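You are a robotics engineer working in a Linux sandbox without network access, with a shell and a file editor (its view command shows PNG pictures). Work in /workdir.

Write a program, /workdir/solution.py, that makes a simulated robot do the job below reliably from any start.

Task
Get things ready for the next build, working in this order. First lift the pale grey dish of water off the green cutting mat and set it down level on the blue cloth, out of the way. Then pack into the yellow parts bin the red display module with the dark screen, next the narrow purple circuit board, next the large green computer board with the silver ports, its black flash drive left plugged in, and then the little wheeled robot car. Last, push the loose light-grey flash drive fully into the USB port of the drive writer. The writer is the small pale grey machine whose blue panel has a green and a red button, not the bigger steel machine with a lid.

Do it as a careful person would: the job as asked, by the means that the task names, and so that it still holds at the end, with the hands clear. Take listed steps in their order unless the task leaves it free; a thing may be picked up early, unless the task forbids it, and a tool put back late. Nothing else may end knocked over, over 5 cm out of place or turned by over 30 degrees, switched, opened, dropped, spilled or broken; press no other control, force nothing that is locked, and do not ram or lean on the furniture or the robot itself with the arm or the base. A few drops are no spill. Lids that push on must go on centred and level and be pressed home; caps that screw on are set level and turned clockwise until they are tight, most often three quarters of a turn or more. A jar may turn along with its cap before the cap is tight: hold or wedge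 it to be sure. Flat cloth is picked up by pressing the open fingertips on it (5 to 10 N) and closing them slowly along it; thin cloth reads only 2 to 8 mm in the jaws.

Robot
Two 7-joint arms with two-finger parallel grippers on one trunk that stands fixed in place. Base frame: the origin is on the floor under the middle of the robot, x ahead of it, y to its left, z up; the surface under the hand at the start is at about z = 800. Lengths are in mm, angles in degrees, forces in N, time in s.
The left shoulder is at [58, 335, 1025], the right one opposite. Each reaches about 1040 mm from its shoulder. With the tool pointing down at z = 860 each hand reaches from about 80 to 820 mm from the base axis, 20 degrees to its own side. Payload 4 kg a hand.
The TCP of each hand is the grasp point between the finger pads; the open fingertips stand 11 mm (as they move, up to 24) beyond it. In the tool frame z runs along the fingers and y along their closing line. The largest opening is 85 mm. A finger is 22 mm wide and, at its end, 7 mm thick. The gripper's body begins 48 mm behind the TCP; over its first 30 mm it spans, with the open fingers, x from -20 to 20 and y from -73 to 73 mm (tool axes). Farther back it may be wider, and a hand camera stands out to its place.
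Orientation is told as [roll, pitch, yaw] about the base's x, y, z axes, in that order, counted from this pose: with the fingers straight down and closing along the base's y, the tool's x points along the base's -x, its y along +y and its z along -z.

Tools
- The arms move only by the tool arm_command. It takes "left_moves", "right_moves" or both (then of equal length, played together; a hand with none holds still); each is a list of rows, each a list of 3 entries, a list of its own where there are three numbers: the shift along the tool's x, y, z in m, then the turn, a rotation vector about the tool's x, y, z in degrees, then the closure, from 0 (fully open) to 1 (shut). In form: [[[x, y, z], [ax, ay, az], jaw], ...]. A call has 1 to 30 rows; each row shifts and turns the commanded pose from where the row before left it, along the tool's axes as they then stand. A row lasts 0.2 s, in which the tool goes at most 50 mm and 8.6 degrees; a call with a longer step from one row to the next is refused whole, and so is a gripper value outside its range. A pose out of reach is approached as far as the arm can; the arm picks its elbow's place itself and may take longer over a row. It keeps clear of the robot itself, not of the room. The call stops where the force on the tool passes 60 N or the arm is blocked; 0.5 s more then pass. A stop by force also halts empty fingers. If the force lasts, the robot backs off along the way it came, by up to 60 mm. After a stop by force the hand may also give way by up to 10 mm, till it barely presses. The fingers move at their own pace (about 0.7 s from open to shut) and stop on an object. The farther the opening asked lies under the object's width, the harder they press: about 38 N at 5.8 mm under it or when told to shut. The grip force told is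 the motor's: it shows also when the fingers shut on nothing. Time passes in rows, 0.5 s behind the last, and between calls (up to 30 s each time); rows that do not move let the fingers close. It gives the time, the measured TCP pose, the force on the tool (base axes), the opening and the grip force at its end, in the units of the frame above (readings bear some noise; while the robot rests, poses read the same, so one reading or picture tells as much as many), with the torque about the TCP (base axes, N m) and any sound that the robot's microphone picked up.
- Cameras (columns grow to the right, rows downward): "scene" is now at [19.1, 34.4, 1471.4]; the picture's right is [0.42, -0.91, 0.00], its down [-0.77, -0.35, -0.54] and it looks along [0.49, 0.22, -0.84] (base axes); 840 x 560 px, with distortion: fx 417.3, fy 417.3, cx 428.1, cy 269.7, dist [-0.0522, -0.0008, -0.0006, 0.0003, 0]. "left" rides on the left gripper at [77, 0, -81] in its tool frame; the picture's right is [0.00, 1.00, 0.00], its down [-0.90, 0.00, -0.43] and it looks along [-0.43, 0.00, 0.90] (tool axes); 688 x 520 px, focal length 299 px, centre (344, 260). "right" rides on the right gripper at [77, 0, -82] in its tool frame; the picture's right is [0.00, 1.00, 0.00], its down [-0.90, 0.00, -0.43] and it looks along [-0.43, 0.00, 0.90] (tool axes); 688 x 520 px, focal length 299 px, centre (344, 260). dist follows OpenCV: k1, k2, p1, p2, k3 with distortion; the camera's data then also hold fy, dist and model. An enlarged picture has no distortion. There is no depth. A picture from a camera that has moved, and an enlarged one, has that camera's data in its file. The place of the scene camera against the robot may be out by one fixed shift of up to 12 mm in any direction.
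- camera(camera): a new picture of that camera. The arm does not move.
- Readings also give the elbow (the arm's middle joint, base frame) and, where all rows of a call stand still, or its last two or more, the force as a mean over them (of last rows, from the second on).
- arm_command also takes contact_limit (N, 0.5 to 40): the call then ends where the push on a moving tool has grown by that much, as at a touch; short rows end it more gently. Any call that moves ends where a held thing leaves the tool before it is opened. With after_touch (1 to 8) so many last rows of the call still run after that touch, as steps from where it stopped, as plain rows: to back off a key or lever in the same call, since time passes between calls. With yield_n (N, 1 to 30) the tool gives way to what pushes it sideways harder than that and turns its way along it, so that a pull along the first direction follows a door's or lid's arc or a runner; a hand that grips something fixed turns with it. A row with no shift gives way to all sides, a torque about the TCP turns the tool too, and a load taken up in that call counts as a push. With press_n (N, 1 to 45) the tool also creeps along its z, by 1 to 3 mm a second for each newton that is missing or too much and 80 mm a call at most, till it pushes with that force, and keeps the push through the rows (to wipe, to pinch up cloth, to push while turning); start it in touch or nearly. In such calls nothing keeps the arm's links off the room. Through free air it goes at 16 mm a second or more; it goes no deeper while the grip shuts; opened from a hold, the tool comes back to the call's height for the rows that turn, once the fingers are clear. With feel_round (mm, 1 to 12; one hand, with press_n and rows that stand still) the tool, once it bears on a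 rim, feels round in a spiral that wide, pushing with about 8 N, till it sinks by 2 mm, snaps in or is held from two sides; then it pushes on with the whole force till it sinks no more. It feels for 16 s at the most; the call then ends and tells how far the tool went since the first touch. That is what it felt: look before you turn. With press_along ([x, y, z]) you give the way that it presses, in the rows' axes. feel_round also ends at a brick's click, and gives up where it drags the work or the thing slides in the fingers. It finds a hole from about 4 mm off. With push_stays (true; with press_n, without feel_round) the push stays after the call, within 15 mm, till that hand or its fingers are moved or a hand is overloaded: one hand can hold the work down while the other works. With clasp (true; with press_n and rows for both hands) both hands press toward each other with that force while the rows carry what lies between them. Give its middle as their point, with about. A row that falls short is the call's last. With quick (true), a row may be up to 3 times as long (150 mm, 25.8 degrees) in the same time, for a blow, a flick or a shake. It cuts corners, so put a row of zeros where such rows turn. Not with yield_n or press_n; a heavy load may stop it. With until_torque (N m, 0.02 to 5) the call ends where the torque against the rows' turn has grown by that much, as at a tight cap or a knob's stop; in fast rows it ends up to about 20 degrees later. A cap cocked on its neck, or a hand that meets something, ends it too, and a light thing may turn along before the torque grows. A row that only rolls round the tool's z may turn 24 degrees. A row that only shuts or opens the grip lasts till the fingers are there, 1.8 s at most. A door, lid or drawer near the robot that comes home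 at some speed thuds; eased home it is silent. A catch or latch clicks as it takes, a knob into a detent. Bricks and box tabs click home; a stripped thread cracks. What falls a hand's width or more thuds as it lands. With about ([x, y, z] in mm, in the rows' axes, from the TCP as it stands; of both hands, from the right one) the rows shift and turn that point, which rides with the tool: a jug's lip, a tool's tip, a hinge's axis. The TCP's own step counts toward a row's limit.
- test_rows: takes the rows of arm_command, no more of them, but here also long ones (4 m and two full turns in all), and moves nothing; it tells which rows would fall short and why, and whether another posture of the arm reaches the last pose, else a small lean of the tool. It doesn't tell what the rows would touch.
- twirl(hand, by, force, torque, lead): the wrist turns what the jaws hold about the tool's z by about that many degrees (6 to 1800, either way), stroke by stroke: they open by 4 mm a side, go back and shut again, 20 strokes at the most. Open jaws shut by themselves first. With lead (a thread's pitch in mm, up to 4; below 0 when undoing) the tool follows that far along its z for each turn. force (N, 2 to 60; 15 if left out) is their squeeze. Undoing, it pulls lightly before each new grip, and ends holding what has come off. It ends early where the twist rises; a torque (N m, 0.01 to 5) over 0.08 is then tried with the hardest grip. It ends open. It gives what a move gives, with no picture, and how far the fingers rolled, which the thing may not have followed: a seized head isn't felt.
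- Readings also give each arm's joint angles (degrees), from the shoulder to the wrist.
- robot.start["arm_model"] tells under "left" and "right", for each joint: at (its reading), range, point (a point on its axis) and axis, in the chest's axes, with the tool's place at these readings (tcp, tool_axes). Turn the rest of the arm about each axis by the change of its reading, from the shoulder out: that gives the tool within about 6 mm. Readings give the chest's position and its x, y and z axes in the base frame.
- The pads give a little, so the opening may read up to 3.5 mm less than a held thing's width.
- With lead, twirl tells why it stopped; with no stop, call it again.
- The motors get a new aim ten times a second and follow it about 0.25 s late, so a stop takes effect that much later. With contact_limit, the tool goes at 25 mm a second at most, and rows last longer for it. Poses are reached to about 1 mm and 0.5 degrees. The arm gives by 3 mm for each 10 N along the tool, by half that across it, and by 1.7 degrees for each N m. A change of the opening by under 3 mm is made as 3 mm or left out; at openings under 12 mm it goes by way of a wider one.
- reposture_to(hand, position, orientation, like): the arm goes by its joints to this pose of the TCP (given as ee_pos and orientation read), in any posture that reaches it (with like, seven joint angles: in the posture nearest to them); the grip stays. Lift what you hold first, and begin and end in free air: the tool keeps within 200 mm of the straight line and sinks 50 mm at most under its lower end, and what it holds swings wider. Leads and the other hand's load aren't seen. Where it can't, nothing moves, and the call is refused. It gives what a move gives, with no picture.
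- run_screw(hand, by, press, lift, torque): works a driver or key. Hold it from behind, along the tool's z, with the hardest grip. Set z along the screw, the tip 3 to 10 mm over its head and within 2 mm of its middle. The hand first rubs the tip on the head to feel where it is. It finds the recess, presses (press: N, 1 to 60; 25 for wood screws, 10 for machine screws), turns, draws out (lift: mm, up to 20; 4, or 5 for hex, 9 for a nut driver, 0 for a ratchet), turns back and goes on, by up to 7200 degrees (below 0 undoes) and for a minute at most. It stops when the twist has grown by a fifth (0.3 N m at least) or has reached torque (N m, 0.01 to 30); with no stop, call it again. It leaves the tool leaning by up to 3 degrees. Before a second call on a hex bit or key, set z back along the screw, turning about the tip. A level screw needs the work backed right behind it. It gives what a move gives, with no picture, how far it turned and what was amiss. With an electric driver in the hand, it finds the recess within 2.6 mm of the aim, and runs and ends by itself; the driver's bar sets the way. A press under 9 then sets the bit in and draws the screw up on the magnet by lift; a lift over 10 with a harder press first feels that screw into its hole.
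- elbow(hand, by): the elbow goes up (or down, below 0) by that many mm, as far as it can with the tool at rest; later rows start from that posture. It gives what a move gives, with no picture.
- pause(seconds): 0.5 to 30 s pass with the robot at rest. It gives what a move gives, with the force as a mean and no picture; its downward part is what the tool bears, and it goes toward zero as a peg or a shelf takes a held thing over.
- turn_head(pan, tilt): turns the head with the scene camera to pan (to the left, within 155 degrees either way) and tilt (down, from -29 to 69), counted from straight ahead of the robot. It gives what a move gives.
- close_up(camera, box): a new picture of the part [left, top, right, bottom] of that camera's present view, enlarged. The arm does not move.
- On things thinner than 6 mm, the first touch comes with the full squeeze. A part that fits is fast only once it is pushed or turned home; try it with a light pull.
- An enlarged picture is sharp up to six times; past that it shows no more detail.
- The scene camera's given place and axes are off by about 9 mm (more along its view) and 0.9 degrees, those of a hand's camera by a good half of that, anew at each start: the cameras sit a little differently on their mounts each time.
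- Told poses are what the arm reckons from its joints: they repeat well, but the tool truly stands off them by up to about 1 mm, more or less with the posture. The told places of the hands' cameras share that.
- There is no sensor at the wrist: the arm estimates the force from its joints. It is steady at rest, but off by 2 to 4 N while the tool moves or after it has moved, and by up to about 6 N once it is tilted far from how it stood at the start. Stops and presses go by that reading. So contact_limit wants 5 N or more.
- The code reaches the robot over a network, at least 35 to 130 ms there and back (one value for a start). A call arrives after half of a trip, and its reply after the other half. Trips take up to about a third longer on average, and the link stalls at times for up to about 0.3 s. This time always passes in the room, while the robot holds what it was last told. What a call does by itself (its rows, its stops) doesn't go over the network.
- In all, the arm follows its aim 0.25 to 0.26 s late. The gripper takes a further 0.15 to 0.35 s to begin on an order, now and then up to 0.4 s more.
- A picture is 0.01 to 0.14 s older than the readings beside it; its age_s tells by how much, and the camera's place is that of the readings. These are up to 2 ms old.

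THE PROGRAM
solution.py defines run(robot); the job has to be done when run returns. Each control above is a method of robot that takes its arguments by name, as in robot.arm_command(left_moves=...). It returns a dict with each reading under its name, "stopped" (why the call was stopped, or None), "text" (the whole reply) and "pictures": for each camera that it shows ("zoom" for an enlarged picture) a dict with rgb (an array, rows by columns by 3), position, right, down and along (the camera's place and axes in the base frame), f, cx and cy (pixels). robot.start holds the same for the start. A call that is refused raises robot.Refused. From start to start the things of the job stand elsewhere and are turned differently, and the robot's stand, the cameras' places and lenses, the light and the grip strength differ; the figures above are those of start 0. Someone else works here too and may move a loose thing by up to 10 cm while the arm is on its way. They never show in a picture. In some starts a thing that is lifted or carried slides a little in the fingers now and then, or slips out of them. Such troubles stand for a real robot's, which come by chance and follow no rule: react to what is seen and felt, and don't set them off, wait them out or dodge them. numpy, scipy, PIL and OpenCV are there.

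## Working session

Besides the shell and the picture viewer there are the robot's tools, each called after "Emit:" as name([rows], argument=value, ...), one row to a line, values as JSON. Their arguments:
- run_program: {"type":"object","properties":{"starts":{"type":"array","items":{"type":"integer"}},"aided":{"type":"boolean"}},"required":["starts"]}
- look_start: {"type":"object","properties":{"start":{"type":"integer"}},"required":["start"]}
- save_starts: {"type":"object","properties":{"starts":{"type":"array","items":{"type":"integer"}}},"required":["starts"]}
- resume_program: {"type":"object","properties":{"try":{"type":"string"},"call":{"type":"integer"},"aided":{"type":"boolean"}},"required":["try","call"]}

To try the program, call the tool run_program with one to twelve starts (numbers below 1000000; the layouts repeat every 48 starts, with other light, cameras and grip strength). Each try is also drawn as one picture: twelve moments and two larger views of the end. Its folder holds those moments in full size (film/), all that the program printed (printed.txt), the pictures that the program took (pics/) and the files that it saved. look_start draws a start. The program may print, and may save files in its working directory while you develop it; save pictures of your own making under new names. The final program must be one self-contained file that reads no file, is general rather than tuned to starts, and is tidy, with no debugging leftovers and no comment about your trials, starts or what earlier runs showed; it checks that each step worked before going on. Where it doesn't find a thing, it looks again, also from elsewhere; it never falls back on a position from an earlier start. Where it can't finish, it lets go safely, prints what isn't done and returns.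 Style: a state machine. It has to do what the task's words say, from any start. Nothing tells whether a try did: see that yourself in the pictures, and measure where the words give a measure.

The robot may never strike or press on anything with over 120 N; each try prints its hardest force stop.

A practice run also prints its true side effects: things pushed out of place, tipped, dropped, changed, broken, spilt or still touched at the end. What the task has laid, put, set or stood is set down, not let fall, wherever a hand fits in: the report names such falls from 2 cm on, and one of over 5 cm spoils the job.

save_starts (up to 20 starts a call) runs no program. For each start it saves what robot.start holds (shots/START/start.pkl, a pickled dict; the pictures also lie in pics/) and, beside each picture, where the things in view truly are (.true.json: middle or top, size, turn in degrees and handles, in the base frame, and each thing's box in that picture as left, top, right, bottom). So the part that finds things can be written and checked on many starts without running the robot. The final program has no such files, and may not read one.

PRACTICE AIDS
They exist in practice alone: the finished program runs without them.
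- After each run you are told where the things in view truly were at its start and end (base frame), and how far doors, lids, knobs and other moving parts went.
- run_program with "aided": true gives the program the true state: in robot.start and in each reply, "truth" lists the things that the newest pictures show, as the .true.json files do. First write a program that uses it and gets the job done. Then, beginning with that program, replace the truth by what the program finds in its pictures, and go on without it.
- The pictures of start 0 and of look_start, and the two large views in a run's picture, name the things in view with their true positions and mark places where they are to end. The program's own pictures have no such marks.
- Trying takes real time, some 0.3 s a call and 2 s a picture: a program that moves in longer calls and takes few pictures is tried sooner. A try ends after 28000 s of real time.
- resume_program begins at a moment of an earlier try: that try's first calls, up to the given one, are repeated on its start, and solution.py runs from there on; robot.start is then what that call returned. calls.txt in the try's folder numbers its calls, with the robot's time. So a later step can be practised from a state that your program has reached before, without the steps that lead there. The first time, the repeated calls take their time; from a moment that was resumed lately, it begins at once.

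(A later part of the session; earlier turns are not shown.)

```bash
        if goal is self.things.bin:
            return [Spot(goal.pose @ place, room, RIM + 20) for place, room in self.stowings(thing, hold)]
        return self.seats(goal.pose @ PORT_ON_WRITER, hold)

    def best_spot(self, hand, hold, spots):
        """The best of these spots for a hand with this grip, after its merit; None where none will do."""
        options = [(min(spot.room, 5) + ease, spot) for spot in spots
                   if spot.room > 1 and (ease := self.ease(hand, spot.pose, hold, spot.height)) is not None]
        return max(options, key=lambda option: option[0], default=None)

    def meeting(self, giver, given, taken):
        """A pose of the drive between the arms at which both hands reach their grips, or None."""
        taker = self.other(giver)
        fingers = np.array([given.pose[:3, 2], taken.pose[:3, 2]])
        for height, dip, x in itertools.product((980, 1050), (45, 20, 70, 0), (500, 580)):
            ways = [turn((0, dip, 0))[:, 0] - [0, hand.arm.sign, 0] for hand in (giver, taker)]
            place = pose((x, 0, height), Rotation.align_vectors(ways, fingers)[0].as_matrix())
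            if all(hand.pilot.usable(place @ hold.pose, 20, hold.opening, alone=True)
                   for hand, hold in ((giver, given), (taker, taken))):
                return place
        return None

    def onward_grip(self, giver, given, relays=1):
        """The grip in which the other hand best takes over the drive, after its merit; None where there is none."""
        taker, drive, options = self.other(giver), self.things.drive, []
        blocks = hand_blocks(given.width, given.pose)
        for taken in TAIL_GRIPS + PLUG_END_GRIPS * relays:
            if min(gap(blocks, outline(hand_blocks(width, taken.pose), 6)) for width in (taken.width, taken.opening)) > 1.5:
                if any(taken is other for other in TAIL_GRIPS):
                    found = self.best_spot(taker, taken, self.spots(drive, taken))
                else:
                    found = self.onward_grip(taker, taken, 0)
                if found:
                    options.append((found[0] - 1.5 - 0.05 * len(options), taken))
        options.sort(key=lambda option: -option[0])
        return next((option for option in options if self.meeting(giver, given, option[1]) is not None), None)

    def outlook(self, hand, thing, hold):
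        """The merit of the best way to the goal from this grip, or None."""
        found = self.best_spot(hand, hold, self.spots(thing, hold))
        if found is None and thing is self.things.drive:
            found = self.onward_grip(hand, hold)
        return found and found[0]

    def picks(self, thing, place):
        """The hands and grips that can lift the thing from a pose, the best first; those that lead nowhere come last."""
        options = []
        for hand, hold in itertools.product(self.hands, thing.grips):
            room = self.finger_room(thing, place, hold)
            if room > -1 and (ease := self.ease(hand, place, hold, Hand.HOVER)) is not None:
                options.append((2 * min(room, 4) + ease + (self.outlook(hand, thing, hold) or -100), hand, hold))
        return sorted(options, key=lambda option: -option[0])


# ---------------------------------------------------------------- the job

class Job:
    """The state machine: each state does one step, checks it, and names the next state."""

    PATIENCE = 8

    def __init__(self, robot):
        self.link = Link(robot)
        self.things = things = make_things()
        self.room = Room(things)
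        self.hands = [Hand(self.link, side, self.room) for side in ("left", "right")]
        self.errands = [things.dish, things.display, things.purple, things.green, things.car, things.drive]
        self.scout = Scout(self.link, things, self.hands)
        self.planner = Planner(things, self.room, self.hands, self.errands)
        self.hand = self.hold = None
        self.prepared = self.delivered = False
        self.troubles = 0

    @property
    def thing(self):
        return self.errands[0]

    def run(self):
        state = self.survey
        while state:
            try:
                state = state()
            except Trouble as trouble:
                print(f"{state.__name__}: {trouble}")
                self.troubles += 1
                state = self.recover if self.troubles <= self.PATIENCE else self.give_up

    # ------------------------------------------------------------ getting to know the bench

    def survey(self):
        things, head = self.things, self.scout.head
        for hand in self.hands:
            hand.pilot.park()
        self.link.call("turn_head", pan=(0, 8, -8)[self.troubles % 3], tilt=55)
        view = head.picture()
        for thing, turns in ((things.mat, 90), (things.bin, 180)):
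            place, rating = thing.shape.find(view, upright(560, 0, BENCH, 0), (380, 450), turns, play=(99, 99, 15, 1, 1, 99))
            if rating < 0.6 * thing.sure:
                raise Trouble(f"the {thing.name} is not to be seen")
            thing.pose = upright(*place[:2, 3], BENCH, heading(place))
        return self.calibrate

    def calibrate(self):
        mat, head = self.things.mat, self.scout.head
        frame = upright(*apply(mat.pose, (-74, 0, 5)), 0)
        overview = head.close_up(patch(frame[:3, 3], 190))
        for hand in self.hands:
            hand.arm.camera.correction, head.correction = calibrate(hand.tour(frame[:3, 3]), overview, frame)
            hand.pilot.park()
        mat.pose = levelled(mat.shape.find(head.picture(), mat.pose, 40, turns=6, play=(99, 99, 1, 0.1, 0.1, 99))[0])
        return self.take_stock

    def take_stock(self):
        """Find every thing; the search for each begins in the part of the bench where such a thing is kept."""
        things = self.things
        self.scout.require(things.bin)
        for thing, hint in ((things.writer, (250, -70)), (things.cloth, (-280, 280)), (things.dish, (-50, 110)),
                            (things.car, (0, 110)), (things.display, (0, -30)), (things.purple, (0, -30)),
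                            (things.green, (0, -30)), (things.drive, (50, -260))):
            self.scout.require(thing, apply(things.mat.pose, (*hint, 0)))
        self.prepared = True
        return self.plan

    # ------------------------------------------------------------ moving one thing

    def plan(self):
        options = self.planner.picks(self.thing, settled(self.thing.pose))
        if not options:
            raise Trouble(f"no hand can get at the {self.thing.name}")
        _, self.hand, self.hold = options[0]
        self.planner.other(self.hand).pilot.park()
        return self.grasp

    def grasp(self):
        thing, hand, hold, planner = self.thing, self.hand, self.hold, self.planner
        arm = hand.arm
        kin = [other for other in thing.grips if angle(other.pose, hold.pose) < 1 and distance(other.pose, hold.pose) < 7]
        arm.set_width(hold.opening)
        for _ in range(4):
            hand.pilot.go(shifted(settled(thing.pose) @ hold.pose, Hand.HOVER * UP))
            view = hand.look(thing.surroundings(thing.pose, 30))
            if not self.scout.refit(thing, view):
                raise Trouble(f"the {thing.name} is no longer where it was")
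            place = settled(thing.pose)
            for other in planner.neighbours(thing, place):
                self.scout.refit(other, view, 10, 6)
            hold = max(kin, key=lambda g: min(planner.finger_room(thing, place, g), 4) - 0.05 * distance(g.pose, self.hold.pose))
            target = place @ hold.pose
            if distance(shifted(target, Hand.HOVER * UP), arm.pose) < 5 and angle(target, arm.pose) < 3:
                break
        arm.line(shifted(target, 40 * UP), step=10)
        if thing is self.things.drive:
            short = hand.creep(shifted(target, -8 * UP), slow=16) - 10
            hand.retreat(1.5 * UP)
        else:
            short = hand.creep(target)
        if short > 3.5:
            raise Trouble(f"a finger met something beside the {thing.name}")
        if not hand.close_on(thing, hold):
            raise Trouble(f"the fingers did not close on the {thing.name}")
        hand.refuge = shifted(arm.pose, Hand.HOVER * UP)
        hand.retreat(Hand.HOVER * UP, step=8)
        self.delivered = False
        return self.dispatch

    def dispatch(self):
        """With the thing in hand: on to its goal, to the other hand, or to a place where it can be taken anew."""
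        thing, hand, planner = self.thing, self.hand, self.planner
        hand.check_hold()
        if planner.best_spot(hand, hand.grip, planner.spots(thing, hand.grip)):
            return self.aim if thing is self.things.drive else self.deliver
        if thing is self.things.drive and (onward := planner.onward_grip(hand, hand.grip)):
            self.hold = onward[1]
            return self.hand_over
        return self.relay

    def set_down(self, choose, check=lambda: None):
        """Carry the thing over the spot that `choose` names, measure again, lower it to a touch and let go."""
        thing, hand = self.thing, self.hand
        arm = hand.arm
        pace = (12, 2) if thing is self.things.dish else (30, 6)
        for attempt in range(5):
            found = self.planner.best_spot(hand, hand.grip, choose())
            if found is None:
                raise Trouble(f"the {thing.name} cannot be set down as it is held")
            spot = found[1]
            target = spot.pose @ hand.grip.pose
            above = shifted(target, spot.height * UP)
            if attempt and distance(above, arm.pose) < 6 and angle(above, arm.pose) < 2:
                break
            hand.pilot.go(above, *pace)
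            hand.check_hold()
            check()
        pile = 26 if thing is self.things.car else 8
        arm.line(shifted(above, -10 * UP), step=10)
        short = hand.creep(shifted(target, -8 * UP), slow=pile + 12) - 8
        if not hand.loaded:
            raise Trouble(f"the {thing.name} has left the fingers")
        if short > pile + 6:
            raise Trouble(f"the {thing.name} met something on its way down")
        hand.let_go()
        hand.retreat((spot.height - max(short, 0)) * UP)

    def deliver(self):
        thing, hand = self.thing, self.hand
        goal = thing.goal

        def check():
            self.scout.check_goal(goal)
            if goal is self.things.bin:
                view = hand.look_past_load(goal.surroundings(goal.pose))
                goal.pose = levelled(goal.shape.fit([view], goal.pose, play=(5, 0.5, 0.1, 0.1, 0.1, 0.5)))

        self.set_down(lambda: self.planner.spots(thing, hand.grip), check)
        self.delivered = True
        return self.verify

    def relay(self):
        """Lay the thing on a bare part of the bench, turned so that it can be taken on from there."""
        thing, hand, planner = self.thing, self.hand, self.planner
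        for frame in self.scout.free_places(thing):
            for yaw in (0, 45, -45, 90, -90, 135, -135, 180):
                spots = [Spot(frame @ upright(0, 0, 1.5, heading(thing.pose) + yaw), np.inf, Hand.HOVER)]
                if planner.best_spot(hand, hand.grip, spots) and any(p[0] > -50 for p in planner.picks(thing, spots[0].pose)):
                    self.set_down(lambda: spots)
                    return self.plan
        raise Trouble(f"there is no place to lay down the {thing.name}")

    def arrived(self, thing):
        x, y, z = np.abs(apply(inverse(thing.goal.pose), thing.pose[:3, 3]))
        if thing.goal is self.things.bin:
            return x < 70 and y < 113 and z < 80
        return thing.goal is self.things.cloth and max(x, y) < 45 and slant(thing.pose) < 5

    def verify(self):
        thing, hand = self.thing, self.hand
        hand.arm.set_width(85)
        thing.pose = levelled(thing.pose)
        view = hand.look(thing.surroundings(thing.pose, 30))
        if not (self.scout.refit(thing, view, play=(99, 99, 8, 5, 5, 99)) and self.arrived(thing)):
            raise Trouble(f"the {thing.name} is not made out where it was set down")
        return self.advance

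    def advance(self):
        self.errands.pop(0)
        self.troubles, self.delivered = 0, False
        return self.plan if self.errands else self.finish

    # ------------------------------------------------------------ the flash drive

    def hand_over(self):
        drive, giver, taken = self.thing, self.hand, self.hold
        taker = self.planner.other(giver)
        frame = giver.grip.pose
        place = self.planner.meeting(giver, giver.grip, taken)
        giver.refuge = place @ giver.grip.pose
        giver.pilot.go(giver.refuge, 30, 6)
        giver.check_hold()
        taker.arm.set_width(taken.opening)

        def target():
            same_face = angle(frame, giver.grip.pose) < 90
            return giver.load_pose @ (np.eye(4) if same_face else OTHER_FACE) @ taken.pose

        taker.pilot.go(nudged(target(), (0, 0, -70, 0, 0, 0)))
        if taker.faces(drive, giver.load_pose):
            taker.inspect(giver)
        taker.arm.line(nudged(target(), (0, 0, -25, 0, 0, 0)), step=10)
        if taker.creep(target()) > 3.5 or not taker.close_on(drive, taken):
            taker.retreat(-80 * taker.arm.pose[:3, 2])
            raise Trouble("the other hand got no hold of the flash drive")
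        taker.take_hold(drive, taken._replace(pose=inverse(giver.load_pose) @ taker.arm.pose))
        giver.let_go()
        self.hand, taker.refuge = taker, taker.arm.pose
        giver.retreat(-35 * giver.arm.pose[:3, 2])
        try:
            if not taker.faces(drive, taker.load_pose):
                giver.inspect(taker)
        finally:
            giver.retreat(-50 * giver.arm.pose[:3, 2])
        giver.pilot.park()
        return self.dispatch

    def seat(self, port):
        """The tool's pose with the held drive fully in the port."""
        found = self.planner.best_spot(self.hand, self.hand.grip, self.planner.seats(port, self.hand.grip))
        if found is None:
            raise Trouble("the port cannot be reached with the drive as it is held")
        return found[1].pose @ self.hand.grip.pose

    def aim(self):
        """Bring the drive near the port and measure the port with the same hand's camera."""
        hand, writer = self.hand, self.things.writer
        for _ in range(4):
            port = writer.pose @ PORT_ON_WRITER
            target = self.seat(port)
            ahead = unit(target[:3, 2] * [1, 1, 0])
            perches = [shifted(target, up * UP - back * ahead) for back, up in ((70, 45), (75, 65), (95, 80), (120, 100))]
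            hand.pilot.go(next((perch for perch in perches if hand.pilot.usable(perch, 12)), perches[-1]), 30, 6)
            hand.check_hold()
            if not self.scout.refit(writer, hand.look_past_load(writer.surroundings(writer.pose, 60)), 110, 30):
                raise Trouble("the drive writer is no longer where it was")
            if distance(port, writer.pose @ PORT_ON_WRITER) < 12:
                break
        port = writer.pose @ PORT_ON_WRITER
        view = hand.look_past_load(apply(port, 2 * PORT.points))
        port, rating = PORT.find(view, port, 4, turns=3, play=(99, 99, 0.7, 0.1, 0.1, 1))
        if rating < 0.35:
            raise Trouble("the port is not made out")
        writer.pose = port @ inverse(PORT_ON_WRITER)
        return self.insert

    def insert(self):
        hand, writer = self.hand, self.things.writer
        arm, port = hand.arm, writer.pose @ PORT_ON_WRITER
        hand.pilot.go(shifted(self.seat(port), 45 * UP), 12, 2)
        hand.check_hold()
        view = hand.look_past_load(writer.surroundings(writer.pose))
        place, rating = writer.shape.find(view, writer.pose, 110, turns=30)
        if rating < 0.8 * writer.sure or distance(place, writer.pose) > 6:
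            raise Trouble("the drive writer is no longer where it was")
        target = self.seat(port)
        down = (-port[:3, 2] @ target[:3, :3]).tolist()
        self.link.sounds.clear()
        arm.line(shifted(target, 18 * UP), step=5)
        hand.creep(shifted(target, 4 * UP), slow=14)
        if arm.pose[2, 3] - target[2, 3] > 8.5:
            arm.follow([], rest=4, press_n=12, press_along=down, feel_round=5)
        for force in (16, 22, 28):
            if arm.pose[2, 3] - target[2, 3] < 8.5 and not self.link.sounds:
                arm.follow([], rest=8, press_n=force, press_along=down)
        if not any("snap" in sound or "click" in sound for sound in self.link.sounds):
            hand.retreat(45 * UP)
            raise Trouble("the flash drive did not snap into the port")
        hand.let_go()
        hand.retreat(35 * UP - 25 * target[:3, 2])
        return self.confirm

    def confirm(self):
        """The drive must be seen to cover the slot."""
        hand, writer = self.hand, self.things.writer
        hand.retreat(-50 * hand.arm.pose[:3, 2])
        hand.arm.set_width(85)
        self.scout.refit(writer, hand.look(writer.surroundings(writer.pose)))
        port = writer.pose @ PORT_ON_WRITER
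        view = hand.look(apply(port, 3 * PORT.points))
        if PORT.find(view, port, 4, turns=3)[1] > 0.55:
            raise Trouble("the port is empty")
        return self.advance

    # ------------------------------------------------------------ when a step has failed, and the end

    def recover(self):
        """Back off, then find anew everything that the present errand depends on."""
        for hand in sorted(self.hands, key=lambda hand: hand.loaded):
            hand.withdraw()
        if not self.prepared:
            return self.survey
        if not self.errands:
            return self.finish
        self.scout.require(self.thing.goal)
        return self.dispatch if self.hand and self.hand.held else self.seek

    def seek(self):
        thing = self.thing
        if not self.scout.locate(thing):
            if not self.delivered:
                raise Trouble(f"the {thing.name} is not to be seen")
            print(f"the {thing.name} was set down at its goal and is seen nowhere else")
            return self.advance
        if self.arrived(thing):
            return self.advance
        for other in self.planner.neighbours(thing, thing.pose):
            self.scout.search(other, self.scout.overview, other.pose[:3, 3], 110)
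        return self.plan

    def finish(self):
        for hand in self.hands:
            hand.pilot.park()
        print("all done")

    def give_up(self):
        """Set down what is held, take the hands away and tell what is left to do."""
        for hand in self.hands:
            try:
                if hand.loaded:
                    hand.withdraw()
                    hand.creep(shifted(hand.arm.pose, (BENCH - hand.arm.pose[2, 3]) * UP))
                    hand.let_go()
                hand.withdraw()
            except Trouble as trouble:
                print(f"give_up: {trouble}")
        for thing in self.errands:
            print(f"not done: the {thing.name} is not at the {thing.goal.name}")


def run(robot):
    Job(robot).run()
E
python - <<'E'
s=open('/workdir/src/c_space.py').read()
s=s.replace('''    def usable(self, target, margin=12, width=None):
        joints = self.arm.chain.posture(target)
        return joints is not None and self.clearance(joints, self.body(width), self.room.obstacles(self.arm)) >= margin''','''    def usable(self, target, margin=12, width=None, alone=False):
        """Whether the arm can stand at a pose; alone, the other arm is taken to be out of the way."""
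        joints = self.arm.chain.posture(target)
        blocks = self.room.obstacles(None if alone else self.arm)
        return joints is not None and self.clearance(joints, self.body(width), blocks) >= margin''')
open('/workdir/src/c_space.py','w').write(s)
s=open('/workdir/src/h_job.py').read()
s=s.replace("hand.pilot.usable(above, 4, hold.opening)","hand.pilot.usable(above, 4, hold.opening, alone=True)")
open('/workdir/src/h_job.py','w').write(s)
s=open('/workdir/src/z_dev.py').read()
s=s.replace("'survey','calibrate',","'survey','calibrate','take_stock','dispatch','advance',")
s=s.replace("""        if extra: log('     >',' | '.join(extra)[:400])""","""        extra=[l for l in extra if not l.startswith('stopped in')]
        if extra: log('     >',' | '.join(extra)[:200])""").replace("'STOP '+str(r['stopped'])","'STOP '+str(r['stopped'])[10:75]")
open('/workdir/src/z_dev.py','w').write(s)
E
cat > plan48.py <<'E'
exec(open('/workdir/dv.py').read())
for f in ['g_hand','h_job']: exec(open(f'/workdir/src/{f}.py').read())
import mock
BINS={19:(317,-208,102)}
def job(s):
    j=Job(mock.make(globals(),s)); T=truths(f'start{s}'); th=j.things; off=T['disp'][:2,3]-[686,43]
    if 'bin' not in T: T['bin']=upright(*(BINS.get(s,(290,-280,30))[:2]),800,BINS.get(s,(0,0,30))[2])
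    for h in j.hands: h.pilot.park()
    for a,b in dict(dish='dish',display='disp',purple='mcu',green='sbc',car='car',bin='bin',writer='writer',drive='drive').items(): getattr(th,a).pose=T[b]
    th.mat.pose=upright(*(off+[674,50]),800,0); th.cloth.pose=upright(*(off+[374,350]),800,0)
    return j
def gd(g):
    z=g.pose[:3,2]; return 'x%3.0f l%2.0f w%2.0f'%(apply(g.pose,(0,0,18))[0],np.degrees(np.arccos(z[0])),g.width)
if __name__=='__main__':
  cache={}
  for s in map(int,sys.argv[1:]) if sys.argv[1:] else range(48):
    j=job(s); P=j.planner; P.berths=cache; out='%2d'%s; t=time.time()
    while j.errands:
        th=j.thing; o=P.picks(th,th.pose)
        if not o: out+=' | NONE'
        else:
            sc,h,g=o[0]; out+=' | %s%3.0f %2.0f %4.1f'%(h.arm.side[0],apply(g.pose,(0,0,fingertip(g.width)))[0],np.degrees(np.arcsin(g.pose[2,0])),sc)
            if th is j.things.drive:
                for _ in range(3):
                    b=P.best_spot(h,g,P.spots(th,g))
                    if b: out+=' seat %.1f room %.1f'%(b[0],b[1].room); break
                    n=P.onward_grip(h,g)
                    if not n: out+=' STUCK'; break
                    h,g=P.other(h),n[1]; out+=' >%s %s'%(h.arm.side[0],gd(g))
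        j.errands.pop(0)
    print(out,'%.0fs'%(time.time()-t),flush=True)
E
./build.sh dev; timeout 550 python plan48.py 0 1 2 19 34 35 45
```

```text
1684 solution.py
 0 | l-42  0 17.0 | l 32 22 11.4 | l 10 22 17.0 | l 34 14 17.0 | l 12  8 16.5 | r 13 -10 15.5 >l x-15 l65 w17 seat 7.0 room 11.9 7s
 1 | l-42  0 17.0 | l 32 22 11.4 | l 10 22 17.0 | l 34 14 17.0 | l 12  8 16.5 | r 13 -10 15.5 >l x-15 l65 w 7 seat 7.0 room 8.9 7s
 2 | l-42  0 17.0 | l 32 22 11.4 | l 10 22 17.0 | l 34 14 17.0 | l 12  8 17.0 | r 13 -10 15.3 >l x-15 l45 w 7 seat 6.8 room 4.8 7s
19 | l-42  0 17.0 | l 32 22 11.4 | l-10 22 17.0 | l 34 14 17.0 | l 12  8 17.0 | r 13 -10 14.7 >l x-15 l45 w17 seat 6.2 room 5.2 7s
34 | l-42  0 17.0 | l 32 22 10.2 | l 10 22 17.0 | r 34 14 17.0 | l 12  8 15.9 | r-11 -10 13.0 >l x 13 l90 w17 >r x-15 l45 w17 seat 6.0 room 5.2 7s
35 | l-42  0 17.0 | l 32 22 11.4 | l 10 22 17.0 | l 34 14 17.0 | l 12  8 16.6 | r 13 -10 -90.0 STUCK 6s
45 | l-42  0 17.0 | l 32 22 11.4 | l-10 22 17.0 | l 34 14 17.0 | l 22  8 17.0 | r 13  0 15.3 >l x-15 l45 w 7 seat 6.8 room 4.8 8s<string>:152: UserWarning: Optimal rotation is not uniquely or poorly defined for the given sets of vectors.
```

```bash
cd /workdir && ls -la src && cat build.sh && cat src/a_base.py
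```

```text
total 152
drwxr-xr-x 2 agent agent  4096 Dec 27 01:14 .
drwxr-xr-x 9 agent agent  4096 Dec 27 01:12 ..
-rw-r--r-- 1 agent agent  8677 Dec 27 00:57 a_base.py
-rw-r--r-- 1 agent agent  8775 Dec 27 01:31 b_arm.py
-rw-r--r-- 1 agent agent  8960 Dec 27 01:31 c_space.py
-rw-r--r-- 1 agent agent 11374 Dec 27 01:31 d_sight.py
-rw-r--r-- 1 agent agent  4120 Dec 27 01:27 e_shapes.py
-rw-r--r-- 1 agent agent  6642 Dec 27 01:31 f_things.py
-rw-r--r-- 1 agent agent  6845 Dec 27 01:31 g_hand.py
-rw-r--r-- 1 agent agent 26219 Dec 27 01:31 h_job.py
-rw-r--r-- 1 agent agent  1117 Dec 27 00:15 kin0.py
-rw-r--r-- 1 agent agent   967 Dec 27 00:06 x1.py
-rw-r--r-- 1 agent agent  1539 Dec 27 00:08 x2.py
-rw-r--r-- 1 agent agent  1480 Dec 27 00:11 x3.py
-rw-r--r-- 1 agent agent  1310 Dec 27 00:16 x4.py
-rw-r--r-- 1 agent agent  3460 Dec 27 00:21 x5.py
-rw-r--r-- 1 agent agent  2845 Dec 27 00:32 x6.py
-rw-r--r-- 1 agent agent  5560 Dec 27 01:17 x7.py
-rw-r--r-- 1 agent agent  2737 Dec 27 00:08 xlib.py
-rw-r--r-- 1 agent agent  2683 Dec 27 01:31 z_dev.py
#!/bin/bash
# ./build.sh dev [extra] | final
cd /workdir; F="src/a_base.py src/b_arm.py src/c_space.py src/d_sight.py src/e_shapes.py src/f_things.py src/g_hand.py src/h_job.py"
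if [ "$1" = final ]; then cat $F > solution.py; else cat $F src/z_dev.py $2 > solution.py; fi
python -m py_compile solution.py && wc -l solution.py
import collections
import functools
import itertools
import types

import cv2
import numpy as np
from scipy.optimize import least_squares
from scipy.spatial.transform import Rotation

BENCH = 800.0
UP = np.array([0.0, 0.0, 1.0])
FINGERS_DOWN = np.diag([-1.0, 1.0, -1.0])


class Trouble(Exception):
    """A step did not go as planned; the state machine decides what comes next."""


# ---------------------------------------------------------------- poses (4 x 4 matrices)

def pose(position=(0, 0, 0), axes=np.eye(3)):
    result = np.eye(4)
    result[:3, :3] = axes
    result[:3, 3] = position
    return result


def turn(vector):
    """Rotation matrix of a rotation vector in degrees."""
    return Rotation.from_rotvec(vector, degrees=True).as_matrix()


def turn_between(a, b):
    """Rotation vector in degrees, in a's own axes, that leads from pose a to pose b."""
    return Rotation.from_matrix(a[:3, :3].T @ b[:3, :3]).as_rotvec(degrees=True)


def upright(x, y, z, yaw):
    return pose((x, y, z), turn((0, 0, yaw)))


def heading(p):
    return np.degrees(np.arctan2(p[1, 0], p[0, 0]))


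def apply(p, points):
    return np.asarray(points, float) @ p[:3, :3].T + p[:3, 3]


def inverse(p):
    return pose(-p[:3, :3].T @ p[:3, 3], p[:3, :3].T)


def shifted(p, offset):
    """The pose moved along the base axes."""
    return pose(p[:3, 3] + offset, p[:3, :3])


def nudged(p, delta):
    """The pose moved along and turned about its own axes by a six-vector."""
    return p @ pose(delta[:3], turn(delta[3:]))


def distance(a, b):
    return np.linalg.norm(a[:3, 3] - b[:3, 3])


def angle(a, b):
    return np.linalg.norm(turn_between(a, b))


def unit(vector):
    return vector / np.linalg.norm(vector, axis=-1, keepdims=True)


def tool_axes(yaw, lean=0.0, toward=0.0):
    """Fingers down, turned by yaw, then leaned so that they point toward a compass direction."""
    hinge = np.array([np.sin(np.radians(toward)), -np.cos(np.radians(toward)), 0.0])
    return turn(lean * hinge) @ turn((0, 0, yaw)) @ FINGERS_DOWN


def blend(a, b, step, step_deg, long_way=False):
    """Evenly spaced poses on the straight way from a (left out) to b."""
    rotation = turn_between(a, b)
    size = np.linalg.norm(rotation)
    if long_way and size > 1:
        rotation *= (size - 360) / size
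    count = int(max(1, np.ceil(distance(a, b) / step), np.ceil(np.linalg.norm(rotation) / step_deg)))
    return [pose(a[:3, 3] + t * (b[:3, 3] - a[:3, 3]), a[:3, :3] @ turn(t * rotation))
            for t in np.arange(1, count + 1) / count]


# ---------------------------------------------------------------- pictures

class View:
    """One picture with its camera; `correction` mends the camera's told pose."""

    def __init__(self, picture, correction=np.eye(4)):
        self.rgb = np.asarray(picture["rgb"])
        axes = np.column_stack([picture["right"], picture["down"], picture["along"]])
        self.told = pose(picture["position"], Rotation.from_matrix(axes).as_matrix())
        self.pose = self.told @ correction
        self.focal = np.array([picture["f"], picture.get("fy", picture["f"])])
        self.centre = np.array([picture["cx"], picture["cy"]]) - 0.5
        self.dist = np.array(picture.get("dist", np.zeros(5)), float)
        self.screens = []

    def tones(self):
        return tones(cv2.GaussianBlur(self.rgb, (0, 0), 0.6))

    def project(self, points):
        local = apply(inverse(self.pose), points)
        depth = np.maximum(local[..., 2], 1e-3)
        x, y = np.clip(local[..., 0] / depth, -2, 2), np.clip(local[..., 1] / depth, -2, 2)
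        k1, k2, p1, p2, k3 = self.dist
        r = x * x + y * y
        radial = 1 + r * (k1 + r * (k2 + r * k3))
        bent = np.stack([x * radial + 2 * p1 * x * y + p2 * (r + 2 * x * x),
                         y * radial + p1 * (r + 2 * y * y) + 2 * p2 * x * y], axis=-1)
        return bent * self.focal + self.centre

    def rays(self, pixels):
        flat = (np.asarray(pixels, float).reshape(-1, 1, 2) - self.centre) / self.focal
        flat = cv2.undistortPoints(flat, np.eye(3), self.dist).reshape(-1, 2)
        return unit(np.column_stack([flat, np.ones(len(flat))])) @ self.pose[:3, :3].T

    def at_height(self, pixels, z):
        """Where the rays through these pixels meet the level plane at height z."""
        rays = self.rays(pixels)
        return self.pose[:3, 3] + rays * ((z - self.pose[2, 3]) / np.minimum(rays[:, 2:], -1e-3))

    def holds(self, pixels, margin=1):
        size = np.array(self.rgb.shape[1::-1])
        return np.all((pixels >= margin) & (pixels <= size - 1 - margin), axis=-1)

    def shows(self, points):
        """Which points are in the picture and not behind one of the blocks listed as screens."""
        seen = self.holds(self.project(points), 3)
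        for block in self.screens:
            seen &= ~block.crossed(self.pose[:3, 3], points)
        return seen

    def flatten(self, frame, half, scale):
        """The picture laid onto the x-y plane of a frame (columns along x, rows along y)."""
        xs, ys = (np.arange(-h, h + 1e-6, 1 / scale) for h in np.broadcast_to(half, 2))
        grid = np.stack([*np.meshgrid(xs, ys), np.zeros((len(ys), len(xs)))], axis=-1)
        pixels = self.project(apply(frame, grid)).astype(np.float32)
        source = self.rgb
        surplus = self.focal[0] / distance(self.pose, frame) / scale
        if surplus > 1.5:
            source = cv2.GaussianBlur(source, (0, 0), 0.4 * surplus)
        flat = cv2.remap(source, pixels[..., 0], pixels[..., 1], cv2.INTER_LINEAR)
        return flat, self.holds(pixels)


def crossing(origins, rays, seen):
    """Least-squares meeting points of rays (views x points x 3), and each ray's miss as seen from 250 mm."""
    across = (np.eye(3) - rays[..., :, None] * rays[..., None, :]) * seen[..., None, None]
    pull = np.einsum("vpij,vj->pi", across, origins)
    points = np.linalg.solve(across.sum(axis=0) + 1e-9 * np.eye(3), pull[..., None])[..., 0]
    return points, 250 * np.einsum("vpij,vpj->vpi", across, unit(points - origins[:, None]))


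def shared_marks(views, frame, half=230, scale=1.2):
    """Rays, in each camera's own axes, to marks on the bench that several views show."""
    sift = cv2.SIFT_create(1500, contrastThreshold=0.015)
    found = []
    for view in views:
        flat, inside = view.flatten(frame, half, scale)
        inside = cv2.erode(inside.astype(np.uint8), np.ones((15, 15), np.uint8))
        keys, codes = sift.detectAndCompute(cv2.cvtColor(flat, cv2.COLOR_RGB2GRAY), inside)
        if len(keys) < 20:
            raise Trouble("a picture shows too little of the bench")
        found.append((np.array([key.pt for key in keys]) / scale - half, codes))
    first, first_codes = found[0]
    rays = np.zeros((len(views), len(first), 3))
    seen = np.zeros((len(views), len(first)), bool)
    for k, (view, (places, codes)) in enumerate(zip(views, found)):
        unlike = np.sqrt(np.maximum((first_codes ** 2).sum(1)[:, None] + (codes ** 2).sum(1)
                                    - 2 * first_codes @ codes.T, 0))
        unlike[np.linalg.norm(first[:, None] - places, axis=2) > 45] = 1e4
        best = np.argsort(unlike, axis=1)[:, :2]
        nearest, second = np.take_along_axis(unlike, best, axis=1).T
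        seen[k] = nearest < np.minimum(0.72 * second, 300)
        points = apply(frame, np.column_stack([places[best[:, 0]], np.zeros(len(first))]))
        rays[k] = unit(apply(inverse(view.pose), points))
    keep = seen.sum(axis=0) >= min(3, len(views))
    return rays[:, keep], seen[:, keep]


def calibrate(views, overview, frame):
    """Corrections of the hand camera's and the head camera's mounts under which all their views agree."""
    rays, seen = shared_marks([*views, overview], frame)

    def misses(delta):
        cameras = np.array([nudged(view.told, delta[:6]) for view in views] + [nudged(overview.told, delta[6:])])
        world = np.einsum("vij,vpj->vpi", cameras[:, :3, :3], rays)
        return crossing(cameras[:, :3, 3], world, seen)[1]

    delta = np.zeros(12)
    firmness = np.repeat([0.05, 0.5, 0.03, 0.4], 3)
    for limit in (5.0, 2.5, 1.5):
        if seen.shape[1] < 25 or seen[-1].sum() < 8:
            raise Trouble("too few marks to calibrate the cameras")
        delta = least_squares(lambda d: np.r_[misses(d)[seen].ravel(), d * firmness],
                              delta, loss="soft_l1", f_scale=limit / 4).x
        good = np.linalg.norm(misses(delta), axis=2).max(axis=0) < limit
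        rays, seen = rays[:, good], seen[:, good]
    return nudged(np.eye(4), delta[:6]), nudged(np.eye(4), delta[6:])
```

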